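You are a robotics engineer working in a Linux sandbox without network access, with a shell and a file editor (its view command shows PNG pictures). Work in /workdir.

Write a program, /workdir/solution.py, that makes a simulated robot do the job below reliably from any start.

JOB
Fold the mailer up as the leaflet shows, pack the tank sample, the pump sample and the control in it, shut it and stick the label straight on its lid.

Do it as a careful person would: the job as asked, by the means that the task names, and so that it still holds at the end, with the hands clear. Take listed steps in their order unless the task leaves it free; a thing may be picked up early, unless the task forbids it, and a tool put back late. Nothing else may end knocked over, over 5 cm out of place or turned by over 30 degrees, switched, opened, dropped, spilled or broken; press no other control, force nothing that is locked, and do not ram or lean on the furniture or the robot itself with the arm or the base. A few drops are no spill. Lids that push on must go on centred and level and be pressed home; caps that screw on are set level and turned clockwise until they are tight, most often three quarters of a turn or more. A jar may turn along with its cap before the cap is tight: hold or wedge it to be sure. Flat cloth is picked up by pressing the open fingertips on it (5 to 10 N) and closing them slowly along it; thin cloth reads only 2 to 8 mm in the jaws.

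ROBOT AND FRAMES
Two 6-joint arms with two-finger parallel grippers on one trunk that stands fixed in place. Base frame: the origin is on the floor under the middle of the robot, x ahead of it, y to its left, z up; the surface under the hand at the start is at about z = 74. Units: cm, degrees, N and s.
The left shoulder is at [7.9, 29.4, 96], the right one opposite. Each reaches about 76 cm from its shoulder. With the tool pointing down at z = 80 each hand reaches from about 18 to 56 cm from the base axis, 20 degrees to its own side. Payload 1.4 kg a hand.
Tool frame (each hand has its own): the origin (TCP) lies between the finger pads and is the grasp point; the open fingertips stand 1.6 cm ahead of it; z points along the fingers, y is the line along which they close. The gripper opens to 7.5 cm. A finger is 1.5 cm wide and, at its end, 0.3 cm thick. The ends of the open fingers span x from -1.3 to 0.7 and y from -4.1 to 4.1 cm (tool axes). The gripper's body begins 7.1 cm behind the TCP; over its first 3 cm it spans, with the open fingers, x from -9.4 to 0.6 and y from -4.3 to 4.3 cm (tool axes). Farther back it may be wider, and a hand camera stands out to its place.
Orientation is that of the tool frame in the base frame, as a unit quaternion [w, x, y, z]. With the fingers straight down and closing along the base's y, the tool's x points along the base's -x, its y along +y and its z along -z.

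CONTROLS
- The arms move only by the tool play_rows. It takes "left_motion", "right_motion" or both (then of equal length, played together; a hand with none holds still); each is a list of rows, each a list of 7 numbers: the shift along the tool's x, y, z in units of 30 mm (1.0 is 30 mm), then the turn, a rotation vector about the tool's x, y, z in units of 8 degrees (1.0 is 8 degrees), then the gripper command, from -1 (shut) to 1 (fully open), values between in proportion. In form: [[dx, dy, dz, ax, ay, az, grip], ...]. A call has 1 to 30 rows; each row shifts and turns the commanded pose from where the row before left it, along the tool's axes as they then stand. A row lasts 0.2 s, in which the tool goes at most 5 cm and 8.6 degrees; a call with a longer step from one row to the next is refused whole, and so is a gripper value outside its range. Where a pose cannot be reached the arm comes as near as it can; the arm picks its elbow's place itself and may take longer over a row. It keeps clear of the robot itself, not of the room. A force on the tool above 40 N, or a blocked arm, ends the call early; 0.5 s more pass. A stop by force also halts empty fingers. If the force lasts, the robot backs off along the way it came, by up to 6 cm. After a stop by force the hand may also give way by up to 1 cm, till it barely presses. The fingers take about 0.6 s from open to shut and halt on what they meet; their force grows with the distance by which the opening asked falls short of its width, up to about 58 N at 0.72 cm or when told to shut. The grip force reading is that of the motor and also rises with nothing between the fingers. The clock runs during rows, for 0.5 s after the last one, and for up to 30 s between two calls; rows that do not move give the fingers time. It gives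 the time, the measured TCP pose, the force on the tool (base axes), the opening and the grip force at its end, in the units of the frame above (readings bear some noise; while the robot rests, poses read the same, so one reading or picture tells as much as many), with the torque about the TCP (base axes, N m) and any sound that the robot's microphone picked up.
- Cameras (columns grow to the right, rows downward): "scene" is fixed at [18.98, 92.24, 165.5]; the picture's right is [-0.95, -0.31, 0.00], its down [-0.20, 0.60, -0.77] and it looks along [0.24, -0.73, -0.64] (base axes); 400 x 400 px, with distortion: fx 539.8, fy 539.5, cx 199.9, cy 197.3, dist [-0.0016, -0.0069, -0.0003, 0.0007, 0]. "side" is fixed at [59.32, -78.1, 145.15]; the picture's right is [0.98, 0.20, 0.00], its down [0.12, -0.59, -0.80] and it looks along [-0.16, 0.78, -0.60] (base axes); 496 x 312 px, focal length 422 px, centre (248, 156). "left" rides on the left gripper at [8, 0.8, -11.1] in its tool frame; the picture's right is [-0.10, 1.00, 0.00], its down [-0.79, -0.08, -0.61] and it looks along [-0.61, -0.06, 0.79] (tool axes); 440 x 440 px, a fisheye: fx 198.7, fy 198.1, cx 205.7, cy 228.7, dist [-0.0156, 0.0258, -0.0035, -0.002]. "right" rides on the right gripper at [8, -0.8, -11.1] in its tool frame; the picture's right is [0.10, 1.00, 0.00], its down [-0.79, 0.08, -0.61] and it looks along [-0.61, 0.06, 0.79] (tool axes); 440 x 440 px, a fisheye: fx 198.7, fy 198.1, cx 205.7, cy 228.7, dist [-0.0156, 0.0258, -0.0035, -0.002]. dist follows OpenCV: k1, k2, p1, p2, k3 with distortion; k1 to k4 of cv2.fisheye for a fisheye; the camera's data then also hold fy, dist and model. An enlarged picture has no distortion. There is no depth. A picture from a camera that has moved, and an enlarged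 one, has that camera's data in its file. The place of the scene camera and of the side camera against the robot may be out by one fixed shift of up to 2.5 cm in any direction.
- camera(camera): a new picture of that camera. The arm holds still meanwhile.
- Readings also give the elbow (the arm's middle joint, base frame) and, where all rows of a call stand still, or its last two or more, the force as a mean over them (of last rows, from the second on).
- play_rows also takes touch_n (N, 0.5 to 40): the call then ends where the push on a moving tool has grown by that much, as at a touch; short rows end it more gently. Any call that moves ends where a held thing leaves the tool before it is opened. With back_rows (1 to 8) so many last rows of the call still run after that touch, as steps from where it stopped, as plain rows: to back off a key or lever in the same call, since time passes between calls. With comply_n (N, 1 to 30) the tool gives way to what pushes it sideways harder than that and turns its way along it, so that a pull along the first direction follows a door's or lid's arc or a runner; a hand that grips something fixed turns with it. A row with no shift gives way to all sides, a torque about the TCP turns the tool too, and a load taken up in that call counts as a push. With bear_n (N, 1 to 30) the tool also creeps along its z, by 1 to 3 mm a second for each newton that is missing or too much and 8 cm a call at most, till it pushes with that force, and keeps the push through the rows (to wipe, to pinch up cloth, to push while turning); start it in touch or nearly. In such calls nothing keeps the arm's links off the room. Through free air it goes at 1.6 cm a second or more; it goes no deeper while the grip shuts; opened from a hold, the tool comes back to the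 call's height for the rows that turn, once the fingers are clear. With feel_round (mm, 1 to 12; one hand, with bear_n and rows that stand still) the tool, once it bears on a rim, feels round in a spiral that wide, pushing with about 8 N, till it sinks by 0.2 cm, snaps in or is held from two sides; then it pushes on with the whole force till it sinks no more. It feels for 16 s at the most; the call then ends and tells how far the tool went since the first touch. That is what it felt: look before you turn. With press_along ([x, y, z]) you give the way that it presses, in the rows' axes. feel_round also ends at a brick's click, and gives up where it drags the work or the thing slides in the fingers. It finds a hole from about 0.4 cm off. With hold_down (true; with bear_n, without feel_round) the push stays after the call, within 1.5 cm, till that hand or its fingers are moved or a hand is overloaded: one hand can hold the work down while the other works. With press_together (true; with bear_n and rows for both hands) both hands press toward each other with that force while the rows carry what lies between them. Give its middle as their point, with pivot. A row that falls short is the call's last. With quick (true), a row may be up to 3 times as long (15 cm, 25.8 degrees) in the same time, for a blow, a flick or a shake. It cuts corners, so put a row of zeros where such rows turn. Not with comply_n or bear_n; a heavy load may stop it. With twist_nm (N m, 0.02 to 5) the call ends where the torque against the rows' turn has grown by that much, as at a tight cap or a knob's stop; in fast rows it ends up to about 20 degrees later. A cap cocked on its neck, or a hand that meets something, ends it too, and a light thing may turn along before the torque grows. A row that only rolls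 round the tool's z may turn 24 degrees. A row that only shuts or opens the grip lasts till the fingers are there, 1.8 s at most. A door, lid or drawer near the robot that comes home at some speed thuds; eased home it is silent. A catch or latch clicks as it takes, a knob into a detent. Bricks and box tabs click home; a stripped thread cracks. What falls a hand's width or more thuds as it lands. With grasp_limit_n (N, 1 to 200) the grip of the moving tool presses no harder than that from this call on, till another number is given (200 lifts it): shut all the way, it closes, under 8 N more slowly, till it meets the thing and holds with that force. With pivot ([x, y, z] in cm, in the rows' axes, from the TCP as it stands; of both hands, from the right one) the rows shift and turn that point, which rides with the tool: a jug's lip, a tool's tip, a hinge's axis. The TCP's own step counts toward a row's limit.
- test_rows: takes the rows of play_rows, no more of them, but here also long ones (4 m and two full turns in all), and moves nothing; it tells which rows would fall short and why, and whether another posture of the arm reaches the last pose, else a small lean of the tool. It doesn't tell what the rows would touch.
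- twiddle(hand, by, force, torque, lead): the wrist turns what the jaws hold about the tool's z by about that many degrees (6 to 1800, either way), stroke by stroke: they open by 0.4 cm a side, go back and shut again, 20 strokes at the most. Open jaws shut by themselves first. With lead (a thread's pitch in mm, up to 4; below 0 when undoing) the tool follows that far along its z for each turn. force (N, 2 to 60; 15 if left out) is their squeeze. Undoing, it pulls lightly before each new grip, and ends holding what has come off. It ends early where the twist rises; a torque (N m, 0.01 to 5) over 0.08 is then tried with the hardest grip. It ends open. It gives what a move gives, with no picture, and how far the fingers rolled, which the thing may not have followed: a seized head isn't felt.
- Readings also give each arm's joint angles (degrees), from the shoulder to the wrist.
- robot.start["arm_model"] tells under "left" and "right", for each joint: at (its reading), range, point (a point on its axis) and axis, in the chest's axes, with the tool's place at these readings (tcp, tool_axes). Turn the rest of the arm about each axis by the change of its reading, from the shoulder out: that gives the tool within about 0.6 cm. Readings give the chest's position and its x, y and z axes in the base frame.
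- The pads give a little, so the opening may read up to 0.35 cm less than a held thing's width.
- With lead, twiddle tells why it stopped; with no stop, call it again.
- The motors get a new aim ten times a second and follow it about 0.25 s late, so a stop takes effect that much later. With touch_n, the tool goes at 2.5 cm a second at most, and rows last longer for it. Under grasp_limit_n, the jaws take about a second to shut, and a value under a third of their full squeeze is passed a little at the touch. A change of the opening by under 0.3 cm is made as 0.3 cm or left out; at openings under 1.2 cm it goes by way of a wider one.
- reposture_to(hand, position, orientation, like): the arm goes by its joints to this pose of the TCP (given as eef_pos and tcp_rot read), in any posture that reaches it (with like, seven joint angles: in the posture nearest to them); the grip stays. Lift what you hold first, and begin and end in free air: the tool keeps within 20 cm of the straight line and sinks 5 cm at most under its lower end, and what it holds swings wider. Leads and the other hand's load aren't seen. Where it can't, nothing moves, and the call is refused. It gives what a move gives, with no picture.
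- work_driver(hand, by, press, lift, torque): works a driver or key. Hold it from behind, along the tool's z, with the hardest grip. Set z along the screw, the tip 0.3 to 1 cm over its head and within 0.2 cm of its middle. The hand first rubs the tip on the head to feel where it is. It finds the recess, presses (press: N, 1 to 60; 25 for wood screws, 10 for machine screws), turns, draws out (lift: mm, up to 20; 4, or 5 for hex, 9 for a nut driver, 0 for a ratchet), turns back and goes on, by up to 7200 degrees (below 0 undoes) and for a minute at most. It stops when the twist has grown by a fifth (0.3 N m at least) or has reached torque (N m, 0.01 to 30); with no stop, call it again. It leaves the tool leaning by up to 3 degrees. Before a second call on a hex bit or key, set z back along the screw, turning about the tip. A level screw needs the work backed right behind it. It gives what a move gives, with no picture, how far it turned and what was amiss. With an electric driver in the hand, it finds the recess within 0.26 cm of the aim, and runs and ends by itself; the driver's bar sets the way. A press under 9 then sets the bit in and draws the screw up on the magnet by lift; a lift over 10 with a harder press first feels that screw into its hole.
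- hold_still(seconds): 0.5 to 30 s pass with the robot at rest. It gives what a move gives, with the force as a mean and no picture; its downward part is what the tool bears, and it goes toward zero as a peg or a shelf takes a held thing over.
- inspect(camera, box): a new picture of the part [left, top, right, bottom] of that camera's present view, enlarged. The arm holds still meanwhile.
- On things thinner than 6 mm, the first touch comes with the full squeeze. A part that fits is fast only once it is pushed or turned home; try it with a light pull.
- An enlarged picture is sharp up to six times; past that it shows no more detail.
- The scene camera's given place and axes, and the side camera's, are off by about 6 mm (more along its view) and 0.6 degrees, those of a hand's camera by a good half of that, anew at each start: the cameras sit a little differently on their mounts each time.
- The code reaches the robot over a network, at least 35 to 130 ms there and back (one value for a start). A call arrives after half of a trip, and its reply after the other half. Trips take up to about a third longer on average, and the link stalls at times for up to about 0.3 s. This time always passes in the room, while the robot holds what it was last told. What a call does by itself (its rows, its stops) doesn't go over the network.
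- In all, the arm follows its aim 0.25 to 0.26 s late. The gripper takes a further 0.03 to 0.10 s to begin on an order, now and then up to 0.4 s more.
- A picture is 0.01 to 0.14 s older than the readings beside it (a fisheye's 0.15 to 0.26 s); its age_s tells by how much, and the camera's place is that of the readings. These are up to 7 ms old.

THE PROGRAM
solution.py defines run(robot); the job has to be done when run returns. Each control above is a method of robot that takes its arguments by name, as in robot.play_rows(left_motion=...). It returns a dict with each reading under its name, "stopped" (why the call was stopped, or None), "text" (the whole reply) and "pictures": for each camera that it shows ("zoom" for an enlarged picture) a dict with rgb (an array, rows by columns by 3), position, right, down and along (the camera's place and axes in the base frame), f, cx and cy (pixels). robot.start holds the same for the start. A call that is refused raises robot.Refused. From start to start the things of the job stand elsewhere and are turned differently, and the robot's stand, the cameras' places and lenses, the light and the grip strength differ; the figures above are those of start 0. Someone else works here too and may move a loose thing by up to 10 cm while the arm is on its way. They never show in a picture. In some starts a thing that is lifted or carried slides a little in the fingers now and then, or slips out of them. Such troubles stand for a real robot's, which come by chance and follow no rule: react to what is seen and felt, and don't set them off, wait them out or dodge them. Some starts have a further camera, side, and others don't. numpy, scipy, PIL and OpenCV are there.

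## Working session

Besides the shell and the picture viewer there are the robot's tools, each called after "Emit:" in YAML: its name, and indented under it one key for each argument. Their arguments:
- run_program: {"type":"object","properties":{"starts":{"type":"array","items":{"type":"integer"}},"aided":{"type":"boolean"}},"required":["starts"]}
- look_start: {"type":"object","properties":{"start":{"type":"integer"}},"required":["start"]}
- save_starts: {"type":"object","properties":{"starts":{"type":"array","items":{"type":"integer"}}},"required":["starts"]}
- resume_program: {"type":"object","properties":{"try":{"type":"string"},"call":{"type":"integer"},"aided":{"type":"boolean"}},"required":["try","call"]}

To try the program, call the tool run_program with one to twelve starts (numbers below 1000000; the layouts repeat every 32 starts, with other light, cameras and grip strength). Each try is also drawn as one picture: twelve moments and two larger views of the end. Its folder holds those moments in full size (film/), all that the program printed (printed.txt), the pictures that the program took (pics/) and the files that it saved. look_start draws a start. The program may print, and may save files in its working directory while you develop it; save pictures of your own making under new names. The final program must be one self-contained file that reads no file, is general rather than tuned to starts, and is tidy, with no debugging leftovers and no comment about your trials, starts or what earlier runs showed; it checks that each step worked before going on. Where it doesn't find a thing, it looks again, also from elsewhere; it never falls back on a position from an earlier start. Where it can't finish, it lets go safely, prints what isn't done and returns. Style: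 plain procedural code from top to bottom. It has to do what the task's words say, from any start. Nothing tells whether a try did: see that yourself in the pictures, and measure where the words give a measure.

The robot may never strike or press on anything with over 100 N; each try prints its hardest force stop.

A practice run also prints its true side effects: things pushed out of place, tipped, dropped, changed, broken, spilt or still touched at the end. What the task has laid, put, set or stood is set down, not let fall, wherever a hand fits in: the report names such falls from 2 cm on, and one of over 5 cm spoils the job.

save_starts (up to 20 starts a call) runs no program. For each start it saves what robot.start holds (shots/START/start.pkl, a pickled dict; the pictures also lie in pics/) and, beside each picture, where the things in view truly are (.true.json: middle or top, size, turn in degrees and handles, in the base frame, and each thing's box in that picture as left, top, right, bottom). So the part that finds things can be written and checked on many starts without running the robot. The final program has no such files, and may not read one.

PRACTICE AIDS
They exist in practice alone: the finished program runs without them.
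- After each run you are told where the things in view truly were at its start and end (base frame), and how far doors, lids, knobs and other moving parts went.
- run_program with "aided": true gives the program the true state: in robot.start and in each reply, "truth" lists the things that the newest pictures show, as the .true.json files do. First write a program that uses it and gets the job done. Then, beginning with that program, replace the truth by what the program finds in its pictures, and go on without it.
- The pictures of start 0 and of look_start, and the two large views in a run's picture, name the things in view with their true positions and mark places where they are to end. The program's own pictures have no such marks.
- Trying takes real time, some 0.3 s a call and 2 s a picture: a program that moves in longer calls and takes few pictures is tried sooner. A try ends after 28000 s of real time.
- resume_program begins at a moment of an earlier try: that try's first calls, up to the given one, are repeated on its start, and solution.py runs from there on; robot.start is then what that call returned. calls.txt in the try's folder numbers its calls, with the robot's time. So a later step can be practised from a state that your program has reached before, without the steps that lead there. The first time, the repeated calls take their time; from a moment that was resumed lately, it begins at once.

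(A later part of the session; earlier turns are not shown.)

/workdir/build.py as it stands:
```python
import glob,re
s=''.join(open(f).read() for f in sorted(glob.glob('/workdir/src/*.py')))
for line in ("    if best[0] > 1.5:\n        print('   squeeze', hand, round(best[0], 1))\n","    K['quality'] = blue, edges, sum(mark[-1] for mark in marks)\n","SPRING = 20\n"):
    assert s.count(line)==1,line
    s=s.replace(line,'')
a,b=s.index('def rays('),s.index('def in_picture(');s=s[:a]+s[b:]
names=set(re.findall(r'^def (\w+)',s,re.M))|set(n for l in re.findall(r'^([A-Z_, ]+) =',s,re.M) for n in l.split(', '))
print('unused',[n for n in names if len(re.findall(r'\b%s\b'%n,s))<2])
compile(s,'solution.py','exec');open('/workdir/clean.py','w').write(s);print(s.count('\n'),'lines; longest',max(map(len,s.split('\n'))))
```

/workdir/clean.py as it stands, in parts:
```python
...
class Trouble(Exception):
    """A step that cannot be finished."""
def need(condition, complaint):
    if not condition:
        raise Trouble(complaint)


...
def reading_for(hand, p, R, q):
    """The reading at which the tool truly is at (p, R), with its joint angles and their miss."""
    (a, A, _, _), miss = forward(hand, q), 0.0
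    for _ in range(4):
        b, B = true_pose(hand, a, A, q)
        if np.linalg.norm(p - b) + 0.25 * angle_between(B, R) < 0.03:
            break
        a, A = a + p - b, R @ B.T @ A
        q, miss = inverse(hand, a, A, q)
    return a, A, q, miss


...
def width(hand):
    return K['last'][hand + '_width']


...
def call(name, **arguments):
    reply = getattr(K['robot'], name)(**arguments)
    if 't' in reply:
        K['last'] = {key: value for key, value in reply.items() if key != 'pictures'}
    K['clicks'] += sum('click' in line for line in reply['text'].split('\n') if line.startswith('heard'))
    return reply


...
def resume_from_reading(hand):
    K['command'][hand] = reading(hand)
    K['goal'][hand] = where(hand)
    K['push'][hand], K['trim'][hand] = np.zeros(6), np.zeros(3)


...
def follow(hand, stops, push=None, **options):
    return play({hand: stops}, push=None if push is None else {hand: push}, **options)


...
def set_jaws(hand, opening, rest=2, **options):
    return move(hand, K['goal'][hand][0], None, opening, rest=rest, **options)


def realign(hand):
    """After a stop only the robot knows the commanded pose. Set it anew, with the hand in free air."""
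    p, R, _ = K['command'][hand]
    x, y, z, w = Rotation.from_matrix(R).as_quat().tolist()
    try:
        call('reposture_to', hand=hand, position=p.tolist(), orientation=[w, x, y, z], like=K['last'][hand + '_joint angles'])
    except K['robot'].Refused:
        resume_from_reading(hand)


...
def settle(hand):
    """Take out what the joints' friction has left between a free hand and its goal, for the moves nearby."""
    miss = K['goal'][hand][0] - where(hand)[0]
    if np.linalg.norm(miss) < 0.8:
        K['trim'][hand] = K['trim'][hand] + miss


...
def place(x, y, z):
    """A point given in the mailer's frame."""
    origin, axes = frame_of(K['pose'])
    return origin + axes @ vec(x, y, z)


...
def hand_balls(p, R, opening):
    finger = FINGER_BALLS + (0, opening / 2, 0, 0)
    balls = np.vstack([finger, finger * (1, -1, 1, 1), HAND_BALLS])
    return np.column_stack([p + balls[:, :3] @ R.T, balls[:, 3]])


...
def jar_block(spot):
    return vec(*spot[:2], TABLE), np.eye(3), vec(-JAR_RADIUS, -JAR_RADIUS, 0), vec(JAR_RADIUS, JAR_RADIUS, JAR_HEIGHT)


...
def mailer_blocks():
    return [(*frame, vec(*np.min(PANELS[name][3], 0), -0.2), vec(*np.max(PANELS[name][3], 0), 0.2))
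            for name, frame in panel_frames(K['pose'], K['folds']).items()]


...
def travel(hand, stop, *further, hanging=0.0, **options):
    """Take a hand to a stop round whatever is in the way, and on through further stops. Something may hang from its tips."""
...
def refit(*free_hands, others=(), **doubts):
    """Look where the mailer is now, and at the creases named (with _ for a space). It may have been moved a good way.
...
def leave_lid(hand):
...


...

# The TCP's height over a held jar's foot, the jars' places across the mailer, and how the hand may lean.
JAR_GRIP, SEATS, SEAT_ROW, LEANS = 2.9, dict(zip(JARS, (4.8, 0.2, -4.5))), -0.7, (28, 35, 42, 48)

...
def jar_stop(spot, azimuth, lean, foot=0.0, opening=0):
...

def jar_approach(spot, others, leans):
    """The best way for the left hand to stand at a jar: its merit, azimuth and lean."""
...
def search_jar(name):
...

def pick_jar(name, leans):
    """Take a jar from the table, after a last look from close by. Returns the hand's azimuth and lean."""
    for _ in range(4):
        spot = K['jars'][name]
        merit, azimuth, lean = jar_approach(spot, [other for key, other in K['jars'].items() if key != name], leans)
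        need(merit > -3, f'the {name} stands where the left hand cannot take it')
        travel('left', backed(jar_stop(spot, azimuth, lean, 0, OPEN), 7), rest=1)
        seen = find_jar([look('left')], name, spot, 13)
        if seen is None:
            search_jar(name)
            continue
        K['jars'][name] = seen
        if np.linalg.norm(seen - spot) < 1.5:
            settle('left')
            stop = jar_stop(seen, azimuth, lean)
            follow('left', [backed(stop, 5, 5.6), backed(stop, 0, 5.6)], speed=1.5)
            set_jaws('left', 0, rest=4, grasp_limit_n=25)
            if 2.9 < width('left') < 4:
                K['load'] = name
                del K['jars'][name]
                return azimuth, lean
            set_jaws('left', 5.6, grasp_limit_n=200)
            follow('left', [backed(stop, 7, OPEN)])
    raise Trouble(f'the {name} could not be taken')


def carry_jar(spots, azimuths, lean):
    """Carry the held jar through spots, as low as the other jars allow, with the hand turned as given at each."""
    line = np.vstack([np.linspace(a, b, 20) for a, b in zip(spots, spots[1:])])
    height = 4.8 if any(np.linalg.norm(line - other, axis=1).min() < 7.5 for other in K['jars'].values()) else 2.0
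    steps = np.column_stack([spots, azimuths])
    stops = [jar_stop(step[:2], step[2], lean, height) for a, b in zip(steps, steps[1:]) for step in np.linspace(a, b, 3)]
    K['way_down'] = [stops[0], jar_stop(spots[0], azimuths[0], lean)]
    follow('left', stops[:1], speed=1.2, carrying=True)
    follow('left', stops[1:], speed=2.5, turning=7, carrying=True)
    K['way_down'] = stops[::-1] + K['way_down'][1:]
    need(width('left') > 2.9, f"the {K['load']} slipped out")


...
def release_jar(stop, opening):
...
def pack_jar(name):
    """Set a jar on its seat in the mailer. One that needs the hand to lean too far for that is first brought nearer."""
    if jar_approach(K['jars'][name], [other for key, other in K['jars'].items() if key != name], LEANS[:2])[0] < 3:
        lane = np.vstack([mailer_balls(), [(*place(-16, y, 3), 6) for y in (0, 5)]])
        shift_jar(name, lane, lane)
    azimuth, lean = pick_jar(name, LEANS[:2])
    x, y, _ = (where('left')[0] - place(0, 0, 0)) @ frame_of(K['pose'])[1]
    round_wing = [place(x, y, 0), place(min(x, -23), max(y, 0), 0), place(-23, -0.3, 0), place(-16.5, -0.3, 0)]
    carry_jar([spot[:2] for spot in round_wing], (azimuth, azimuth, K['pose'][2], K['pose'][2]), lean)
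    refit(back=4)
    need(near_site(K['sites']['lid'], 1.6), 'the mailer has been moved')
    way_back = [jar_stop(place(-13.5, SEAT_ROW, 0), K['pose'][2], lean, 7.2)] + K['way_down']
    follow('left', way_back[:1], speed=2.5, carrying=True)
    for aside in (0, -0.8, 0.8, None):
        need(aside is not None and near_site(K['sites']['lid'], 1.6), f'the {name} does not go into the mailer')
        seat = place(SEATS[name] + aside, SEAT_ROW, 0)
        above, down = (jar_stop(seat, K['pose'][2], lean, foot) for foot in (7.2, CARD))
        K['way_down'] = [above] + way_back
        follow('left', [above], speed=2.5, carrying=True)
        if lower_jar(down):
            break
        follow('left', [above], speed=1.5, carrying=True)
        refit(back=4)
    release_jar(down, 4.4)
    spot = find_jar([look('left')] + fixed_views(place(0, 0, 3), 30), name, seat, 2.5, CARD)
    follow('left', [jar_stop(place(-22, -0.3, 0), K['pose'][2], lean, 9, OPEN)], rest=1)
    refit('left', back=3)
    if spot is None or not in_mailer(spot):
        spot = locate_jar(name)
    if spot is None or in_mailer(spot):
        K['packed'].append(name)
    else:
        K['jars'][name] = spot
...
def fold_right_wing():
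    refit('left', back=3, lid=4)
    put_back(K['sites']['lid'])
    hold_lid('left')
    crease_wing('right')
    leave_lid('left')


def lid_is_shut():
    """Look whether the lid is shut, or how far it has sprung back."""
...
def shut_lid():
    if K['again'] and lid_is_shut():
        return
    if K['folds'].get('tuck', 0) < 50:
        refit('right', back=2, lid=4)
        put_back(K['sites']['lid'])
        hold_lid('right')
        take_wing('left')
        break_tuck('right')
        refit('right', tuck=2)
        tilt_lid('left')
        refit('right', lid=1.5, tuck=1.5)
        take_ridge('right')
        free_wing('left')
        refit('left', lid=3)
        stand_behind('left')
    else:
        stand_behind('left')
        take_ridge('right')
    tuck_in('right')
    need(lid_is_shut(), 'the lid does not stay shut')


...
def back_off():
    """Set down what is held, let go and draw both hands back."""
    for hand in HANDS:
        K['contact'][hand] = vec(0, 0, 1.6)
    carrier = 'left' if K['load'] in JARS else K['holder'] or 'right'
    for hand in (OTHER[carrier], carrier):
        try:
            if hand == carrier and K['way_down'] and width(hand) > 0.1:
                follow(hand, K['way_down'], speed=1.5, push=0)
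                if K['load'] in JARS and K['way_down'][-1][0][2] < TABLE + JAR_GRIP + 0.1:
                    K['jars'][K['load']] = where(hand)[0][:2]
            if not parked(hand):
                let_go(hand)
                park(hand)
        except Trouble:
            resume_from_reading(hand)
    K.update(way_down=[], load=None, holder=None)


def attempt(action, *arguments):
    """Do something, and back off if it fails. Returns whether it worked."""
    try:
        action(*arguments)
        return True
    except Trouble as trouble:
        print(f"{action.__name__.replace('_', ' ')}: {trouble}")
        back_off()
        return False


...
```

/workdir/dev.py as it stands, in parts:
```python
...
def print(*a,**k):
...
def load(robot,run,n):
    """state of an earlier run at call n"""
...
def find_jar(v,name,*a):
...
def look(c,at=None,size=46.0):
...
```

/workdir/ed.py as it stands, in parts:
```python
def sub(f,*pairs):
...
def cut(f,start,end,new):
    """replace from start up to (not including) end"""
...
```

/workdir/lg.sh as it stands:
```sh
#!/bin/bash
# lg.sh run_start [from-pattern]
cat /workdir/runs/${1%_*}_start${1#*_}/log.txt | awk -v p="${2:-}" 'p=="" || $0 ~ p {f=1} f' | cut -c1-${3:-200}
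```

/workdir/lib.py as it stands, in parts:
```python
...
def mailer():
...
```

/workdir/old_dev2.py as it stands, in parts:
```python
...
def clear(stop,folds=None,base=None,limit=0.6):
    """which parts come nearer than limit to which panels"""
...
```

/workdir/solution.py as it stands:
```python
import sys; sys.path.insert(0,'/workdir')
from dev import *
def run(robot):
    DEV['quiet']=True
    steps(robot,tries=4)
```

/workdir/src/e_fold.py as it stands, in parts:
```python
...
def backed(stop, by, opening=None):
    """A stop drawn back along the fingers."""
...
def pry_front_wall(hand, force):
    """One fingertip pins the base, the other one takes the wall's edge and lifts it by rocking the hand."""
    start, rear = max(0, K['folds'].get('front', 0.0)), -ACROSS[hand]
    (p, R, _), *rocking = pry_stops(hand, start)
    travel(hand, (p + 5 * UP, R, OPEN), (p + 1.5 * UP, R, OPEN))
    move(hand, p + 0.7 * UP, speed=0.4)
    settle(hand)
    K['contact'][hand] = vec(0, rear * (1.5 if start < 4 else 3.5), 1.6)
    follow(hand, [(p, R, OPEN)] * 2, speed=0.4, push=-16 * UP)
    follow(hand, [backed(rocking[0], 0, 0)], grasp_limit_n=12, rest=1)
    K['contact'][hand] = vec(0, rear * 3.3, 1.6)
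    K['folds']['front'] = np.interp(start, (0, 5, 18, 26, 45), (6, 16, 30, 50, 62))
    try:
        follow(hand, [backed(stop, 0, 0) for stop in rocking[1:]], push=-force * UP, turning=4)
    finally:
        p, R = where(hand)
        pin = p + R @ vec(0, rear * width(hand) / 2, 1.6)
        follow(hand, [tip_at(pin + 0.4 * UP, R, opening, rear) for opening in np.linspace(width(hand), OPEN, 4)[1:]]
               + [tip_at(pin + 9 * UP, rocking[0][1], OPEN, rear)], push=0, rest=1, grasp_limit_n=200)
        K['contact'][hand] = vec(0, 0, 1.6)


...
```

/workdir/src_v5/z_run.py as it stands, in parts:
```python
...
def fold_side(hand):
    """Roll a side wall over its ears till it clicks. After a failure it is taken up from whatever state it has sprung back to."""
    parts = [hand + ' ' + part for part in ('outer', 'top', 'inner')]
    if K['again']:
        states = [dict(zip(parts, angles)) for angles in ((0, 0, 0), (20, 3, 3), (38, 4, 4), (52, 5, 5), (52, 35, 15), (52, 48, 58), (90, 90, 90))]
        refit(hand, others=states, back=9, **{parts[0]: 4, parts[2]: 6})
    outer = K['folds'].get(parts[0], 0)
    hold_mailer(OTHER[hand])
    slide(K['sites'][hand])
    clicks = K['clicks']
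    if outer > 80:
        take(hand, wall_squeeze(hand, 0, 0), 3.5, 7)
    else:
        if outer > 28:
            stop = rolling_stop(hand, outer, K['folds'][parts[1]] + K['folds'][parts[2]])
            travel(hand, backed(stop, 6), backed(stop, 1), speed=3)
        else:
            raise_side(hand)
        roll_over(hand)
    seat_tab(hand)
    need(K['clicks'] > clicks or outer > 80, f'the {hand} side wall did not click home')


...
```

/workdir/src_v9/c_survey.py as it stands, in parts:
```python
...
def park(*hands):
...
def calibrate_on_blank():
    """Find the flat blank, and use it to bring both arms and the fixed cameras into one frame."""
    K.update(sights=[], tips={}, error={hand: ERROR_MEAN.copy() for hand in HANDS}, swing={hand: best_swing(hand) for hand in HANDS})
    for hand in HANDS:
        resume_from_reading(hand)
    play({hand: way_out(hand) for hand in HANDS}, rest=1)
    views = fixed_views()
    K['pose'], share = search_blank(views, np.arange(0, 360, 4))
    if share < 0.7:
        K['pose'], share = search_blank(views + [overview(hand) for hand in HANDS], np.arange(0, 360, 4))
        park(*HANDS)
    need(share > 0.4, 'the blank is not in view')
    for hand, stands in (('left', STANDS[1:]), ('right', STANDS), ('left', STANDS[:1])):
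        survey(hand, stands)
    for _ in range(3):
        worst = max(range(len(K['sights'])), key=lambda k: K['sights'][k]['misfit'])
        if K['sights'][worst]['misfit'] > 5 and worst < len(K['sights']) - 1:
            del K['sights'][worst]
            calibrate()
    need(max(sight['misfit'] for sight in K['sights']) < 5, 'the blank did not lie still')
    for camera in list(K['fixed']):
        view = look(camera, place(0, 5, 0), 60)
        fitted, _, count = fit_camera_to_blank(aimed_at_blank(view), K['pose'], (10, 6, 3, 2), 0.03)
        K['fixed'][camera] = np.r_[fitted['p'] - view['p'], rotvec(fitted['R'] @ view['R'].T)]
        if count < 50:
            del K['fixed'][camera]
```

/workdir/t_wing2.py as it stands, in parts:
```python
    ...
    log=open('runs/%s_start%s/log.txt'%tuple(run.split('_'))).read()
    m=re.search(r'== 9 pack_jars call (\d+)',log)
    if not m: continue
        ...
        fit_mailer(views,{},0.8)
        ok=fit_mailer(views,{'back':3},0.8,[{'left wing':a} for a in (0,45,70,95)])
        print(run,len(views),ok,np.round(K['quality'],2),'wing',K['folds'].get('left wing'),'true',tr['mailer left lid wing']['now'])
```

```bash
cd /workdir; python3 - <<'E'
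from ed import *
sub('g_','(4.8, 0.2, -4.5)','(4.9, 0.7, -3.5)',
"# The TCP's height over a held jar's foot, the jars' places across the mailer, and how the hand may lean.",
"# The TCP's height over a held jar's foot, the jars' places in the mailer (clear of the lid's wings), and how the hand may lean.",
'''    for aside in (0, -0.8, 0.8, None):''','''    for aside in (-0.7, -1.4, 0, None):''',
'''        seat = place(SEATS[name] + aside, SEAT_ROW, 0)
        above, down = (jar_stop(seat, K['pose'][2], lean, foot) for foot in (7.2, CARD))''',
'''        entry, seat = (place(SEATS[name] + x, SEAT_ROW, 0) for x in (aside, 0))
        above, down = (jar_stop(entry, K['pose'][2], lean, foot) for foot in (7.2, CARD))''',
'''    release_jar(down, 4.4)
''','''    settle('left')
    follow('left', [jar_stop(spot, K['pose'][2], lean, CARD + 0.4) for spot in (entry, seat)], speed=0.3, rest=1)
    release_jar(jar_stop(seat, K['pose'][2], lean, CARD), 4.4)
''',
'''"""Set a jar on its seat in the mailer. One that needs the hand to lean too far for that is first brought nearer."""''',
'''"""Lower a jar into the mailer beside its seat and move it up. One that needs the hand to lean too far is first brought nearer."""''')
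cut('g_','def pick_jar','def carry_jar','''def pick_jar(name, leans):
    """Take a jar from the table, after a last look from close by. Returns the hand's azimuth and lean."""
    for _ in range(5):
        spot, others = K['jars'][name], [other for key, other in K['jars'].items() if key != name]
        merit, azimuth, lean = jar_approach(spot, others, leans)
        need(merit > -3, f'the {name} stands where the left hand cannot take it')
        travel('left', backed(jar_stop(spot, azimuth, lean, 0, OPEN), 7), rest=1)
        seen = find_jar([look('left')], name, spot, 13)
        if seen is None:
            search_jar(name)
            continue
        K['jars'][name] = seen
        if np.linalg.norm(seen - spot) < 1.5:
            settle('left')
            stop, blocks = jar_stop(seen, azimuth, lean), [jar_block(other) for other in others] + mailer_blocks()
            opening = 7.2 if min(gap(hand_balls(*backed(stop, by, 7.2)), blocks) for by in (0, 4)) > 1 else 5.6
            follow('left', [backed(stop, by, opening) for by in (5, 0)], speed=1.5, rest=2)
            if np.linalg.norm(lag('left')[:3]) < 1.5:
                set_jaws('left', 0, rest=5, grasp_limit_n=25)
                if 2.9 < width('left') < 4:
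                    K['load'] = name
                    del K['jars'][name]
                    return azimuth, lean
                set_jaws('left', opening, grasp_limit_n=200)
            follow('left', [backed(stop, 7, opening)])
    raise Trouble(f'the {name} could not be taken')


''')
sub('e_','''    follow(hand, [(p, R, OPEN)] * 2, speed=0.4, push=-16 * UP)
    follow(hand, [backed(rocking[0], 0, 0)], grasp_limit_n=12, rest=1)
    K['contact'][hand] = vec(0, rear * 3.3, 1.6)
    K['folds']['front'] = np.interp(start, (0, 5, 18, 26, 45), (6, 16, 30, 50, 62))
    try:
''','''    try:
        follow(hand, [(p, R, OPEN)] * 2, speed=0.4, push=-16 * UP)
        follow(hand, [backed(rocking[0], 0, 0)], grasp_limit_n=12, rest=1)
        K['contact'][hand] = vec(0, rear * 3.3, 1.6)
        K['folds']['front'] = np.interp(start, (0, 5, 18, 26, 45), (6, 16, 30, 50, 62))
''')
E
python3 - <<'E'
import pickle,glob,numpy as np,sys
sys.path.insert(0,'/workdir')
from dev import *
# lag at the end of the approach to a jar in the last batch
out=[]
for d in sorted(glob.glob('st/124_*')):
    fs=sorted(glob.glob(d+'/c*.pkl'));K.clear();K.update(pickle.load(open(sorted(glob.glob(d+'/s*.pkl'))[2],'rb'))[0])
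    prev=None
    for f in fs:
        k=pickle.load(open(f,'rb'))[0]
        if k['opening']['left']==5.6 and k['load'] is None and abs(k['goal']['left'][0][2]-76.9)<0.01 and prev is not None and prev['opening']['left']==7.5:
            K.update(k);out.append((round(k['goal']['left'][0][0]),round(float(np.linalg.norm(lag('left')[:3])),1)))
        prev=k
print(sorted(out))
E
./lg.sh 124_204 '== 6' 160 | sed -n '1,/== 7/p'; python3 t_path.py 124_204 277 296 r loc | cut -c1-120
```

```text
[(29, 0.2), (29, 0.3), (37, 0.2), (40, 0.3), (41, 0.4), (43, 0.3), (45, 0.1), (46, 0.2), (47, 0.1), (47, 0.2), (47, 0.3), (48, 0.2), (48, 0.2), (48, 0.3), (49, 0.2), (49, 0.3), (50, 0.2), (50, 0.3), (50, 0.3), (50, 0.4), (51, 0.2), (51, 0.2), (51, 0.3), (52, 0.3), (52, 0.3), (52, 0.4), (53, 0.1), (53, 0.4), (54, 0.1), (54, 0.3), (54, 0.3), (55, 0.1), (55, 0.2), (55, 0.2), (55, 0.2), (55, 0.3), (56, 0.2), (56, 0.2), (56, 0.3), (56, 0.3), (57, 0.1), (57, 0.2), (57, 0.2), (57, 0.2), (58, 0.2), (58, 0.4), (59, 0.3), (59, 0.3), (59, 0.4), (60, 0.1), (61, 0.1), (61, 0.2), (62, 0.4), (63, 0.2), (66, 0.1), (66, 0.5), (68, 0.2), (70, 0.2), (71, 2.9), (73, 2.0), (75, 2.2)]
== 6 fold_right_side call 278 t=434 wall=1316
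   ! 287 stopped in row 27 (right hand): the held thing left the tool; the commanded pose is now the measured one
TROUBLE 295 fold_right_side the right side wall did not click home
   #307 [37.2 2.2 -80] err [0.1 0 0.9]   ~fr=86(87) ~bk=71(73) ~RfrE=85 ~RbkE=89 ~Router=52(52) ~Rtop=48(48) ~Rinner=66(68)
   #311 [37.2 2.2 -80] err [0.1 0 0.9]   ~bk=71(73)
   ! 323 heard: click
== 7 fold_left_ears call 327 t=534 wall=1790
near 24.25
277 r tip[18.9 1.2 8] lag[0 -0.2 0.2]/0 push[0 0 0] F[-1 -3 1] w4.75
278 r tip[19.1 1.1 8] lag[0 -0.2 0.2]/0 push[0 0 0] F[-1 -3 1] w4.75
279 r tip[24.1 0 11.6] lag[0 0 -0.1]/1 push[0 0 0] F[-1 -2 0] w1.05
280 r tip[24.1 0 11.7] lag[0.1 0 -0.1]/1 push[0 0 0] F[0 2 0] w1.05
281 r tip[21 0 6.8] lag[0 0 0.2]/0 push[0 0 0] F[0 -2 1] w5.05
282 r tip[14.5 -0.1 7.7] lag[0.3 -0.1 -0.1]/1 push[0 0 0] F[-2 -6 2] w5.05
283 r tip[14.5 -0.1 7.7] lag[0.3 -0.1 -0.1]/1 push[0 0 0] F[1 -1 0] w5.05
284 r tip[9.7 -0.3 8.7] lag[-0.3 -0.3 0.2]/1 push[-2 0 0] F[1 -3 1] w5.05
285 r tip[7 0.2 4.8] lag[0.7 0.1 0]/1 push[0 0 -4] F[4 -1 6] w5.35
286 r tip[7.9 0.3 2.9] lag[0.2 0.3 -0.9]/1 push[0 0 -17] F[2 -4 15] w4.56
287 r tip[8.5 -0.5 1.7] lag[0 -0.5 -0.3]/2 push[0 0 -3] F[0 0 0] w1.16
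288 r tip[8.5 -0.6 1.7] lag[0 -0.6 -0.3]/3 push[0 0 -3] F[0 0 0] w1.16
289 r tip[8.6 -0.6 1.6] lag[0 -0.6 -0.4]/2 push[0 0 -3] F[0 0 1] w1.19
290 r tip[8.5 -0.5 1.6] lag[0 -0.5 -0.4]/3 push[0 0 -3] F[3 -1 3] w1.05
291 r tip[8.3 -0.4 1.3] lag[0.3 -0.4 -0.6]/2 push[0 0 -10] F[3 -1 10] w1.59
292 r tip[8.1 -0.3 1.5] lag[0.1 -0.3 -0.5]/2 push[0 0 0] F[-3 5 -5] w0.95
293 r tip[8.1 -0.3 1.5] lag[0.1 -0.3 -0.5]/2 push[0 0 0] F[1 1 -2] w0.92
294 r tip[7.9 -0.3 1.5] lag[-0.1 -0.3 -0.4]/1 push[0 0 0] F[0 0 -2] w3.02
295 r tip[7.5 -4.2 8.6] lag[-0.1 0.2 0]/0 push[0 0 0] F[0 2 -2] w3.02
```

```bash
cd /workdir; python3 - <<'E'
from ed import *
sub('g_',"for by in (5, 0)], speed=1.5, rest=2)","for by in (5, 0)], speed=1.3, rest=4)")
sub('a_','''    reply = getattr(K['robot'], name)(**arguments)
''','''    try:
        reply = getattr(K['robot'], name)(**arguments)
    except K['robot'].Refused as refusal:
        raise Trouble(f'a call was refused ({refusal})') from None
''','''    except K['robot'].Refused:
        resume_from_reading(hand)''','''    except Trouble:
        resume_from_reading(hand)''')
sub('z_','''    leave_lid('left')
''','''    leave_lid('left')
    refit('right', others=[{'right wing': fold} for fold in (0, 25, 50)], back=2, lid=4)
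    need(K['folds']['right wing'] > 80, 'the right wing does not stay folded')
''','''        refit('right', back=2, lid=4)
        put_back''','''        if K['again']:
            refit('right', back=2, lid=4)
        put_back''','range(4):\n            K[\'again\']','range(5):\n            K[\'again\']','''    park(*HANDS)''','''    attempt(park, *HANDS)''',
'''    except Trouble as trouble:
''','''    except (Trouble, ValueError) as trouble:
''')
E
sed -e "s/== 9 pack_jars/== 11 shut_lid/; s/'left wing':a} for a in (0,45,70,95)/'right wing':a} for a in (0,25,50)/; s/{'back':3}/{'back':2,'lid':4}/; s/get('left wing')/get('right wing')/; s/mailer left lid wing/mailer right lid wing/" t_wing2.py > t_wing3.py
(OMP_NUM_THREADS=1 python3 t_wing3.py 124_209 124_217 124_218 124_221 124_222 124_193 124_200 124_207 124_203 124_204 124_197 124_219 123_163 123_164 123_166 | awk '{printf "%s/%s %s %s %s|", $1,$2,$3,$8,$10}' & OMP_NUM_THREADS=1 python3 dry.py 6 2 > /tmp/d1; wait; echo; cat /tmp/d1); sed -n 88,104p src/b_cam.py; sed -n 128,189p src/b_cam.py; sed -n 196,289p src/b_cam.py; sed -n 1,50p src/c_survey.py
```

```text
124_209/4 True 90.675 89.2|124_209/3 True 90.675 89.2|124_217/3 True 90.675 85.9|124_217/3 True 90.675 85.9|124_218/4 True 90.675 87.6|124_218/3 True 90.675 87.6|124_221/4 True 90.675 91.1|124_221/3 True 90.675 91.1|124_222/4 True 90.675 91.1|124_222/3 True 90.675 91.1|124_193/4 True 90.675 90.1|124_193/3 True 90.675 90.1|124_200/4 True 90.675 90.1|124_200/3 True 90.675 90.1|124_207/4 True 90.675 88.5|124_207/3 True 90.675 88.5|124_203/4 True 90.675 92.0|124_203/3 True 90.675 92.0|124_204/4 True 90.675 88.5|124_204/3 True 90.675 88.5|124_197/4 True 90.675 88.8|124_197/3 True 90.675 88.8|124_219/4 True 90.675 85.1|124_219/3 True 90.675 85.1|123_163/4 True 90.675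 91.0|123_163/3 True 90.675 91.0|123_164/4 True 90.675 92.9|123_164/3 True 90.675 92.9|123_166/4 True 90.675 88.9|123_166/3 True 90.675 88.9|
6 w[39 0 -85] p[37.5 2 -70] r[36 4 -75] l[40.5 -2 -95] l[40.5 0 -90] f[37.5 4 -70] 10left 2 t=723
2 w[40.5 0 -80] p[36 0 -70] r[37.5 2 -80] l[40.5 -2 -95] l[40.5 0 -90] f[39 2 -80] 10left 2 t=721
    return with_arms(nudged(view_of(picture), K['fixed'][camera]))


def with_arms(view):
    return dict(view, arms=np.vstack([arm_balls(hand, reading(hand)[2], width(hand), 1) for hand in HANDS]))


def share_shown(view, points):
    """The share of some points that is in a view's picture and not behind an arm."""
    sights, balls, radii = points - view['p'], view['arms'][:, :3] - view['p'], view['arms'][:, 3]
    distances, ball_distances = np.linalg.norm(sights, axis=1)[:, None], np.linalg.norm(balls, axis=1)
    along = sights / distances @ balls.T
    behind = (ball_distances ** 2 - along ** 2 < radii ** 2) & (along > 0) & (along < distances) & (ball_distances > radii + 2)
    return (in_picture(view, project(view, points)) & ~behind.any(1)).mean()


def fixed_views(at=None, size=46.0):

def find_steps(image, pixels, normals, reach):
    """The strongest fall of the image along each normal: its place, its height and the value before it."""
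    s = np.arange(-reach - 3, reach + 3.01, 0.5)
    profile = sample(image, pixels[:, None] + s[None, :, None] * normals[:, None])
    fall, s = (profile[:, :-4] - profile[:, 4:])[:, 4:-4], s[6:-6]
    k = np.clip(np.argmax(fall * (1 - 0.3 * (s / reach) ** 2), 1), 1, len(s) - 2)
    i = np.arange(len(pixels))
    a, b, c = fall[i, k - 1], fall[i, k], fall[i, k + 1]
    offset = s[k] + 0.25 * np.clip((a - c) / np.minimum(a - 2 * b + c, -1e-3), -1, 1)
    return pixels + offset[:, None] * normals, b, profile[i, k + 1]


def robust_fit(misfit, x, guess, spread, scale):
    """Least squares that give little weight to misfits beyond a scale and keep near a guess: the values and their misfits."""
    def residuals(x):
        r = misfit(x) / scale
        return np.r_[scale * np.sign(r) * np.sqrt(np.log1p(r * r)), 0.5 * (x - guess) / spread]

    x = least_squares(residuals, x, x_scale=spread, bounds=(x - 1.5 * spread, x + 1.5 * spread), max_nfev=10).x
    return x, misfit(x)


def picture_normals(view, points, tangents, outward):
    """Pixels of edge points and the edges' normals in the picture, toward the side of `outward`."""
    u = project(view, points)
    t = project(view, points + 0.05 * tangents) - u
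    n = np.column_stack([t[:, 1], -t[:, 0]]) / (np.linalg.norm(t, axis=1)[:, None] + 1e-9)
    return u, n * np.where(((project(view, points + 0.05 * outward) - u) * n).sum(1) < 0, -1, 1)[:, None]


# ---------------------------------------------------------------- the flat blank and calibration

# Half of the blank's outline, in runs, in the mailer's frame: x across, y toward the lid.
OUTLINE = [[(1.0, -10.87), (8.53, -10.87)],
           [(8.53, -10.7), (10.67, -10.53), (13.2, -9.07), (13.2, -5.78)],
           [(13.4, -5.25), (14.69, -5.25)], [(14.69, -4.85), (20.88, -4.53), (20.88, -1.0)],
           [(20.88, 1.0), (20.88, 4.53), (14.69, 4.85)], [(14.69, 5.25), (13.4, 5.25)],
           [(13.2, 5.78), (13.2, 9.07), (10.67, 10.53), (9.2, 10.65)],
           [(8.9, 11.45), (9.95, 12.1), (11.0, 13.1), (11.9, 14.25), (12.6, 15.35), (12.6, 18.41), (7.77, 20.2)],
           [(7.27, 20.9), (7.27, 23.7), (7.1, 24.55), (6.62, 25.28), (5.9, 25.76), (5.07, 25.93), (0.0, 25.93)]]
CARD = 0.3


def blank_edges():
    points, normals = [], []
    for run_ in OUTLINE:
        for a, b in zip(np.array(run_[:-1]), np.array(run_[1:])):
            length = np.linalg.norm(b - a)
            d, count = (b - a) / length, max(1, int((length - 0.4) / 0.5))
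            for f in (np.arange(count) + 0.5) / count:
                p = a + d * (0.2 + f * (length - 0.4))
                points += [(s * p[0], p[1], CARD) for s in (1, -1)]
                normals += [(s * d[1], -d[0], 0) for s in (1, -1)]
    return np.array(points), np.array(normals)


def frame_of(pose):
    """Origin and axes of something that lies on the table at (x, y, degrees)."""
    return vec(pose[0], pose[1], TABLE), spin(UP, pose[2])


    """Move the camera till the blank's outline fits: the view, the fit's weight matrix and the edge points used."""
    origin, axes = frame_of(pose)
    points, normals = blank_edges()
    points, normals = origin + points @ axes.T, normals @ axes.T
    blue, bright = blueness(view['rgb']), view['rgb'].max(2).astype(np.float32)
    x = np.zeros(6)
    for reach in reaches:
        u, n = picture_normals(nudged(view, x), points, np.cross(normals, UP), normals)
        found, fall, before = find_steps(blue, u, n, reach)
        good = (fall > np.maximum(10, 0.3 * before)) & (before > 15) & in_picture(view, found)
        good &= sample(bright, found + 3 * n) > 0.5 * sample(bright, found - 2.5 * n)
        fit = least_squares(lambda x: np.r_[((project(nudged(view, x), points[good]) - found[good]) * n[good]).sum(1),
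                                            x[:3] / 4, x[3:] / tilt], x, loss='cauchy', f_scale=max(0.4, reach / 5))
        x = fit.x
    count = int((np.abs(fit.fun[:-6]) < 0.7).sum())
    return nudged(view, x), fit.jac.T @ fit.jac / 0.6 ** 2, count if count > 0.8 * good.sum() else 0


# A finger's outline as its own camera sees it, from the pad's plane outward.
FINGER = np.array([[0.7, 2.6, -5.6], [0.62, 0.73, -1.25], [0.62, 0.2, 1.55], [0.62, 0, 1.6], [-0.55, 0, 1.6], [-2.9, 0, -1.2]])
FINGER_BIAS = vec(0, 0.07, 0.13)


def fingertip_shift(views):
    """By how much the camera's given place is off, judged at the open fingertips in several pictures."""
    points, tangents, outward = [], [], []
    for a, b, parts, side in ((0, 1, np.linspace(0.3, 0.9, 8), 1), (1, 2, np.linspace(0.15, 0.85, 8), 1),
                              (3, 4, np.linspace(0.35, 0.75, 3), -1), (4, 5, np.linspace(0.15, 0.9, 8), -1)):
        for f in parts:
            for s in (1, -1):
                points.append((FINGER[a] + (FINGER[b] - FINGER[a]) * f + vec(0, views[0]['width'] / 2, 0)) * (1, s, 1))
                tangents.append(unit(FINGER[b] - FINGER[a]) * (1, s, 1))
                outward.append(vec(0, s * side, 0))
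    points, tangents, outward = np.array(points), np.array(tangents), np.array(outward)
    view = dict(views[0], p=views[0]['mount'][0], R=views[0]['mount'][1])
    dark = -cv2.GaussianBlur(np.mean([v['rgb'].max(2) for v in views], 0).astype(np.float32), (0, 0), 0.6)
    x = np.zeros(6)
    for reach in (9, 6, 3, 2):
        u, n = picture_normals(nudged(view, x), points, tangents, outward)
        found, fall, _ = find_steps(dark, u, n, reach)
        good = fall > 10
        fit = least_squares(lambda x: np.r_[((project(nudged(view, x), points[good]) - found[good]) * n[good]).sum(1),
                                            x[:3] * 0.7, x[3:] * 50], x, loss='cauchy', f_scale=max(0.4, reach / 4))
        x = fit.x
    if (np.abs(fit.fun[:-6]) < 0.6).sum() < 0.6 * len(points):
        return None
    return x[:3] + cross(x[3:], vec(0, 0, 1.6) - view['p']) - FINGER_BIAS


def sight_blank(view, reaches):
    """Keep where a hand camera stands against the flat blank, for the calibration."""
    fitted, weight, count = fit_camera_to_blank(view, K['pose'], reaches)
    if count < 70:
        return False
    origin, axes = frame_of(K['pose'])
    spread = np.linalg.inv(weight) + np.diag([0.08 ** 2] * 3 + [0.0025 ** 2] * 3)
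    K['sights'].append(dict(view=dict(view, rgb=None), p=axes.T @ (fitted['p'] - origin), R=axes.T @ fitted['R'],
                            weight=np.linalg.cholesky(np.linalg.inv(spread)).T))
    return True


def calibrate():
    """Fit both arms' errors and the blank's pose to all sightings."""
    x = np.r_[np.concatenate([(K['error'][hand] - ERROR_MEAN) / ERROR_SPREAD for hand in HANDS]), K['pose']]

    def sight_misfit(x, sight):
        k = 24 * HANDS.index(sight['view']['hand'])
        view = placed(sight['view'], ERROR_MEAN + ERROR_SPREAD * x[k:k + 24])
        origin, axes = frame_of(x[48:])
        return sight['weight'] @ np.r_[origin + axes @ sight['p'] - view['p'], rotvec(axes @ sight['R'] @ view['R'].T)]

    for _ in range(3):
        rows, values = [np.eye(48, len(x))], [x[:48]]
        for k, hand in enumerate(HANDS):
            if K['tips'].get(hand) is not None:
                lever = vec(0, 0, 1.6) - K['cameras'][hand]['mount'][0]
                row = np.zeros((3, len(x)))
                row[:, 24 * k + 18:24 * k + 24] = np.hstack([np.eye(3), np.cross(np.eye(3), lever).T]) * ERROR_SPREAD[18:]
                rows.append(row / 0.06)
                values.append((row @ x - K['tips'][hand]) / 0.06)
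        for sight in K['sights']:
            k = 24 * HANDS.index(sight['view']['hand'])
            value, row = sight_misfit(x, sight), np.zeros((6, len(x)))
            for i in [*range(k, k + 24), 48, 49, 50]:
                row[:, i] = (sight_misfit(x + 1e-3 * np.eye(1, len(x), i)[0], sight) - value) / 1e-3
            sight['misfit'] = np.linalg.norm(value)
            trust = 1.0 if len(K['sights']) < 5 else min(1, (5 / max(sight['misfit'], 1e-6)) ** 0.5)
            rows.append(row * trust)
            values.append(value * trust)
        x = x - np.linalg.lstsq(np.vstack(rows), np.concatenate(values), rcond=None)[0]
    for k, hand in enumerate(HANDS):
        K['error'][hand] = ERROR_MEAN + ERROR_SPREAD * x[24 * k:24 * k + 24]
        K['goal'][hand] = true_pose(hand, *K['command'][hand])
    K['pose'] = x[48:]


# ---------------------------------------------------------------- finding the blank

def blue_score(rgb):
    """1 where a picture shows blue card, -1 where it shows something else, 0 where it is too dark to tell."""
    f = cv2.GaussianBlur(rgb.astype(np.float32), (0, 0), 0.8)
    tint = (f[..., 2] - f[..., 0]) / (f[..., 2] + f[..., 0] + 20)
    score = np.clip((tint - 0.13) / 0.06, -1, 1)
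    return np.where((score < 0) & (f.max(2) < 55), 0, score).astype(np.float32)


def table_map(view, image, z=TABLE):
    """An image of a view laid onto a level plane: rows along x from 0, columns along y from -60, 0.5 cm apart."""
    x, y = np.mgrid[0:100:0.5, -60:70:0.5]
    points = np.column_stack([x.ravel(), y.ravel(), np.full(x.size, z)])
    u = project(view, points)
    seen = in_picture(view, u) & ((points - view['p']) @ view['R'][:, 2] > 0)
    return (sample(image, u) * seen).reshape(x.shape).astype(np.float32)


def search_blank(views, yaws):
    """The pose at which the blank's shape fits the blue in the views best, and the share of it that they show."""
    blue = np.clip(sum(table_map(view, blue_score(view['rgb'])) for view in views), -1, 1)
    half = np.array([p for run_ in OUTLINE for p in run_])
    outline = np.vstack([half, half[::-1] * (-1, 1)])
    best = (-np.inf, None)
    for yaw in yaws:
        shape = np.zeros((121, 121), np.float32)
        cv2.fillPoly(shape, [np.int32(np.round((outline @ spin(UP, yaw)[:2, :2].T * 2 + 60)[:, ::-1]))], 1)
        scores = cv2.filter2D(blue, -1, 2 * shape - cv2.dilate(shape, np.ones((9, 9))), borderType=cv2.BORDER_CONSTANT)
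        i, j = np.unravel_index(np.argmax(scores), scores.shape)
        if scores[i, j] / shape.sum() > best[0]:
            best = scores[i, j] / shape.sum(), vec(i / 2, j / 2 - 60, wrap(yaw))
    return best[1], best[0]


def aimed_at_blank(view):
    """The view moved over the table till the blank shows where it is taken to lie."""
    seen, _ = search_blank([view], K['pose'][2] + np.arange(-12, 13, 3))
    (a, A), (b, B) = frame_of(seen), frame_of(K['pose'])
    return dict(view, p=b + B @ A.T @ (view['p'] - a), R=B @ A.T @ view['R'])


def within_reach(hand, p, R, room=6):
    """The place nearest to p, toward the hand's shoulder, at which the tool can stand like this."""
    toward = unit(vec(14, 30 * SIDE[hand], p[2]) - p)
    return next((p + toward * d for d in range(0, 30, 2) if slack(hand, p + toward * d, R) > room), None)
```

```bash
cd /workdir; python3 build.py; cp clean.py solution.py; wc -l solution.py; python3 -c "import ast;ast.parse(open('solution.py').read())"; grep -n "^import\|^from\|open(\|pickle\|truth\|/workdir" solution.py; python3 -m pyflakes solution.py 2>/dev/null | head
```

```text
unused ['run', '        R', '    R', '    X', '        J', '        Q', '    A']
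2598 lines; longest 173
2598 solution.py
2:import re
3:import time
5:import cv2
6:import numpy as np
7:from scipy.ndimage import map_coordinates
8:from scipy.optimize import least_squares
9:from scipy.spatial.transform import Rotation
```

```bash
cd /workdir; sed -n 1,120p solution.py; tail -90 solution.py
```

```text
"""Fold a roll-end mailer, pack three sample jars in it, shut it and label it."""
import re
import time

import cv2
import numpy as np
from scipy.ndimage import map_coordinates
from scipy.optimize import least_squares
from scipy.spatial.transform import Rotation

HANDS = ('left', 'right')
SIDE = {'left': 1, 'right': -1}
OTHER = {'left': 'right', 'right': 'left'}
TABLE = 74.0
UP = np.array([0.0, 0.0, 1.0])
JOINTS = [0, 1, 3, 4, 5, 6]
STIFFNESS = np.array([80, 80, 80, 17, 12, 12])
OPEN, SHUT = 7.5, 0.08

# All that the program knows: readings, commanded poses, calibration and the mailer's state.
K = {}


class Trouble(Exception):
    """A step that cannot be finished."""


def need(condition, complaint):
    if not condition:
        raise Trouble(complaint)


# ---------------------------------------------------------------- geometry

def vec(*v):
    return np.array(v, float)


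def unit(v):
    v = np.asarray(v, float)
    return v / np.linalg.norm(v)


def cross(a, b):
    return np.array([a[1] * b[2] - a[2] * b[1], a[2] * b[0] - a[0] * b[2], a[0] * b[1] - a[1] * b[0]])


def turn(v):
    """Rotation matrix of a rotation vector."""
    return cv2.Rodrigues(np.asarray(v, float))[0]


def spin(axis, degrees):
    return turn(unit(axis) * np.radians(degrees))


def rotvec(R):
    v = vec(R[2, 1] - R[1, 2], R[0, 2] - R[2, 0], R[1, 0] - R[0, 1]) / 2
    s, c = np.linalg.norm(v), (np.trace(R) - 1) / 2
    if c < -0.9:
        return Rotation.from_matrix(R).as_rotvec()
    return v if s < 1e-9 else v * np.arctan2(s, c) / s


def angle_between(A, B):
    return np.degrees(np.linalg.norm(rotvec(A.T @ B)))


def wrap(degrees):
    return (degrees + 180) % 360 - 180


def sin(degrees):
    return np.sin(np.radians(degrees))


def cos(degrees):
    return np.cos(np.radians(degrees))


def tan(degrees):
    return np.tan(np.radians(degrees))


def lerp(a, b, count):
    return [tuple(np.add(a, np.subtract(b, a) * k / count)) for k in range(1, count + 1)]


def tool(fingers, camera_side):
    """Tool axes from the way the fingers point and the side that the hand camera is on."""
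    z = unit(fingers)
    x = unit(np.asarray(camera_side, float) - z * np.dot(camera_side, z))
    return np.column_stack([x, cross(z, x), z])


# ---------------------------------------------------------------- arm model

def read_arm(model, chest):
    u, _, v = np.linalg.svd(np.array(model['tool_axes']).T)
    return dict(at=np.radians(model['at'])[JOINTS], range=np.radians(model['range'])[JOINTS],
                point=np.array(model['point'])[JOINTS] + chest, axis=[unit(model['axis'][j]) for j in JOINTS],
                tcp=np.array(model['tcp']) + chest, axes=u @ v)


def forward(hand, q):
    """Nominal tool pose for joint angles, with each joint's point and axis."""
    arm = K['arm'][hand]
    R, t = np.eye(3), np.zeros(3)
    points, axes = np.empty((6, 3)), np.empty((6, 3))
    for j in range(6):
        p, a = arm['point'][j], arm['axis'][j]
        points[j], axes[j] = R @ p + t, R @ a
        Q = turn(a * (q[j] - arm['at'][j]))
        t = t + R @ (p - Q @ p)
        R = R @ Q
    return R @ arm['tcp'] + t, R @ arm['axes'], points, axes


def inverse(hand, p, R, q):
    """Joint angles for a nominal pose, and by how much (cm) they miss it."""

def lid_is_shut():
    """Look whether the lid is shut, or how far it has sprung back."""
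    states = [{'lid': lid, 'tuck': 76, 'left wing': 95} for lid in (17, 30, 42, 54, 66)]
    states += [{'lid': lid, 'tuck': tuck, 'left wing': wing} for lid in (0, 17) for tuck, wing in ((0, 0), (0, 95), (33, 95)) if K['again']]
    refit('left', others=states, lid=5)
    return K['folds']['lid'] > 84


def shut_lid():
    if K['again'] and lid_is_shut():
        return
    if K['folds'].get('tuck', 0) < 50:
        if K['again']:
            refit('right', back=2, lid=4)
        put_back(K['sites']['lid'])
        hold_lid('right')
        take_wing('left')
        break_tuck('right')
        refit('right', tuck=2)
        tilt_lid('left')
        refit('right', lid=1.5, tuck=1.5)
        take_ridge('right')
        free_wing('left')
        refit('left', lid=3)
        stand_behind('left')
    else:
        stand_behind('left')
        take_ridge('right')
    tuck_in('right')
    need(lid_is_shut(), 'the lid does not stay shut')


def stick_label():
    if not K['again'] or label_on_lid() is None:
        park('left')
        lay_label(peel_label())
    else:
        travel('left', dab_stop(0, 0, 3))
    press_label()
    off = label_on_lid()
    need(off is not None, 'the label is not on the lid')
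    print(f'The label is {np.linalg.norm(off[:2]):.1f} cm from its place and turned by {abs(off[2]):.0f} degrees.')


def back_off():
    """Set down what is held, let go and draw both hands back."""
    for hand in HANDS:
        K['contact'][hand] = vec(0, 0, 1.6)
    carrier = 'left' if K['load'] in JARS else K['holder'] or 'right'
    for hand in (OTHER[carrier], carrier):
        try:
            if hand == carrier and K['way_down'] and width(hand) > 0.1:
                follow(hand, K['way_down'], speed=1.5, push=0)
                if K['load'] in JARS and K['way_down'][-1][0][2] < TABLE + JAR_GRIP + 0.1:
                    K['jars'][K['load']] = where(hand)[0][:2]
            if not parked(hand):
                let_go(hand)
                park(hand)
        except Trouble:
            resume_from_reading(hand)
    K.update(way_down=[], load=None, holder=None)


def attempt(action, *arguments):
    """Do something, and back off if it fails. Returns whether it worked."""
    try:
        action(*arguments)
        return True
    except (Trouble, ValueError) as trouble:
        print(f"{action.__name__.replace('_', ' ')}: {trouble}")
        back_off()
        return False


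STEPS = (calibrate_on_blank, find_things, lift_front_wall, raise_back_wall, stand_front_wall, fold_right_ears, fold_right_side,
         fold_left_ears, fold_left_side, pack_jars, fold_right_wing, shut_lid, stick_label)


def run(robot):
    begin(robot)
    for k, step in enumerate(STEPS):
        for count in range(5):
            K['again'] = count > 0
            if attempt(step):
                break
        else:
            print('Not done:', ', '.join(step.__name__.replace('_', ' ') for step in STEPS[k:]))
            return
    attempt(park, *HANDS)
```

```bash
cd /workdir; python3 - <<'E'
import ast,builtins
src=open('solution.py').read()
t=ast.parse(src)
defined=set(dir(builtins))
for n in ast.walk(t):
    if isinstance(n,(ast.FunctionDef,ast.ClassDef)): defined.add(n.name)
    if isinstance(n,ast.Name) and isinstance(n.ctx,(ast.Store,)): defined.add(n.id)
    if isinstance(n,ast.arg): defined.add(n.arg)
    if isinstance(n,ast.alias): defined.add((n.asname or n.name).split('.')[0])
    if isinstance(n,ast.ExceptHandler) and n.name: defined.add(n.name)
print({n.id for n in ast.walk(t) if isinstance(n,ast.Name) and n.id not in defined})
import symtable
top=symtable.symtable(src,'s','exec')
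g={s.get_name() for s in top.get_symbols() if s.is_assigned() or s.is_imported() or s.is_namespace()}|set(dir(builtins))
def walk(tb):
    for s in tb.get_symbols():
        if s.is_global() and s.is_referenced() and s.get_name() not in g: print(tb.get_name(),s.get_name())
    for c in tb.get_children(): walk(c)
walk(top)
E
grep -n "K\['robot'\]\|ROBOT\|print(" solution.py | head -30
```

```text
set()
216:        reply = getattr(K['robot'], name)(**arguments)
217:    except K['robot'].Refused as refusal:
2551:    print(f'The label is {np.linalg.norm(off[:2]):.1f} cm from its place and turned by {abs(off[2]):.0f} degrees.')
2579:        print(f"{action.__name__.replace('_', ' ')}: {trouble}")
2596:            print('Not done:', ', '.join(step.__name__.replace('_', ' ') for step in STEPS[k:]))
```

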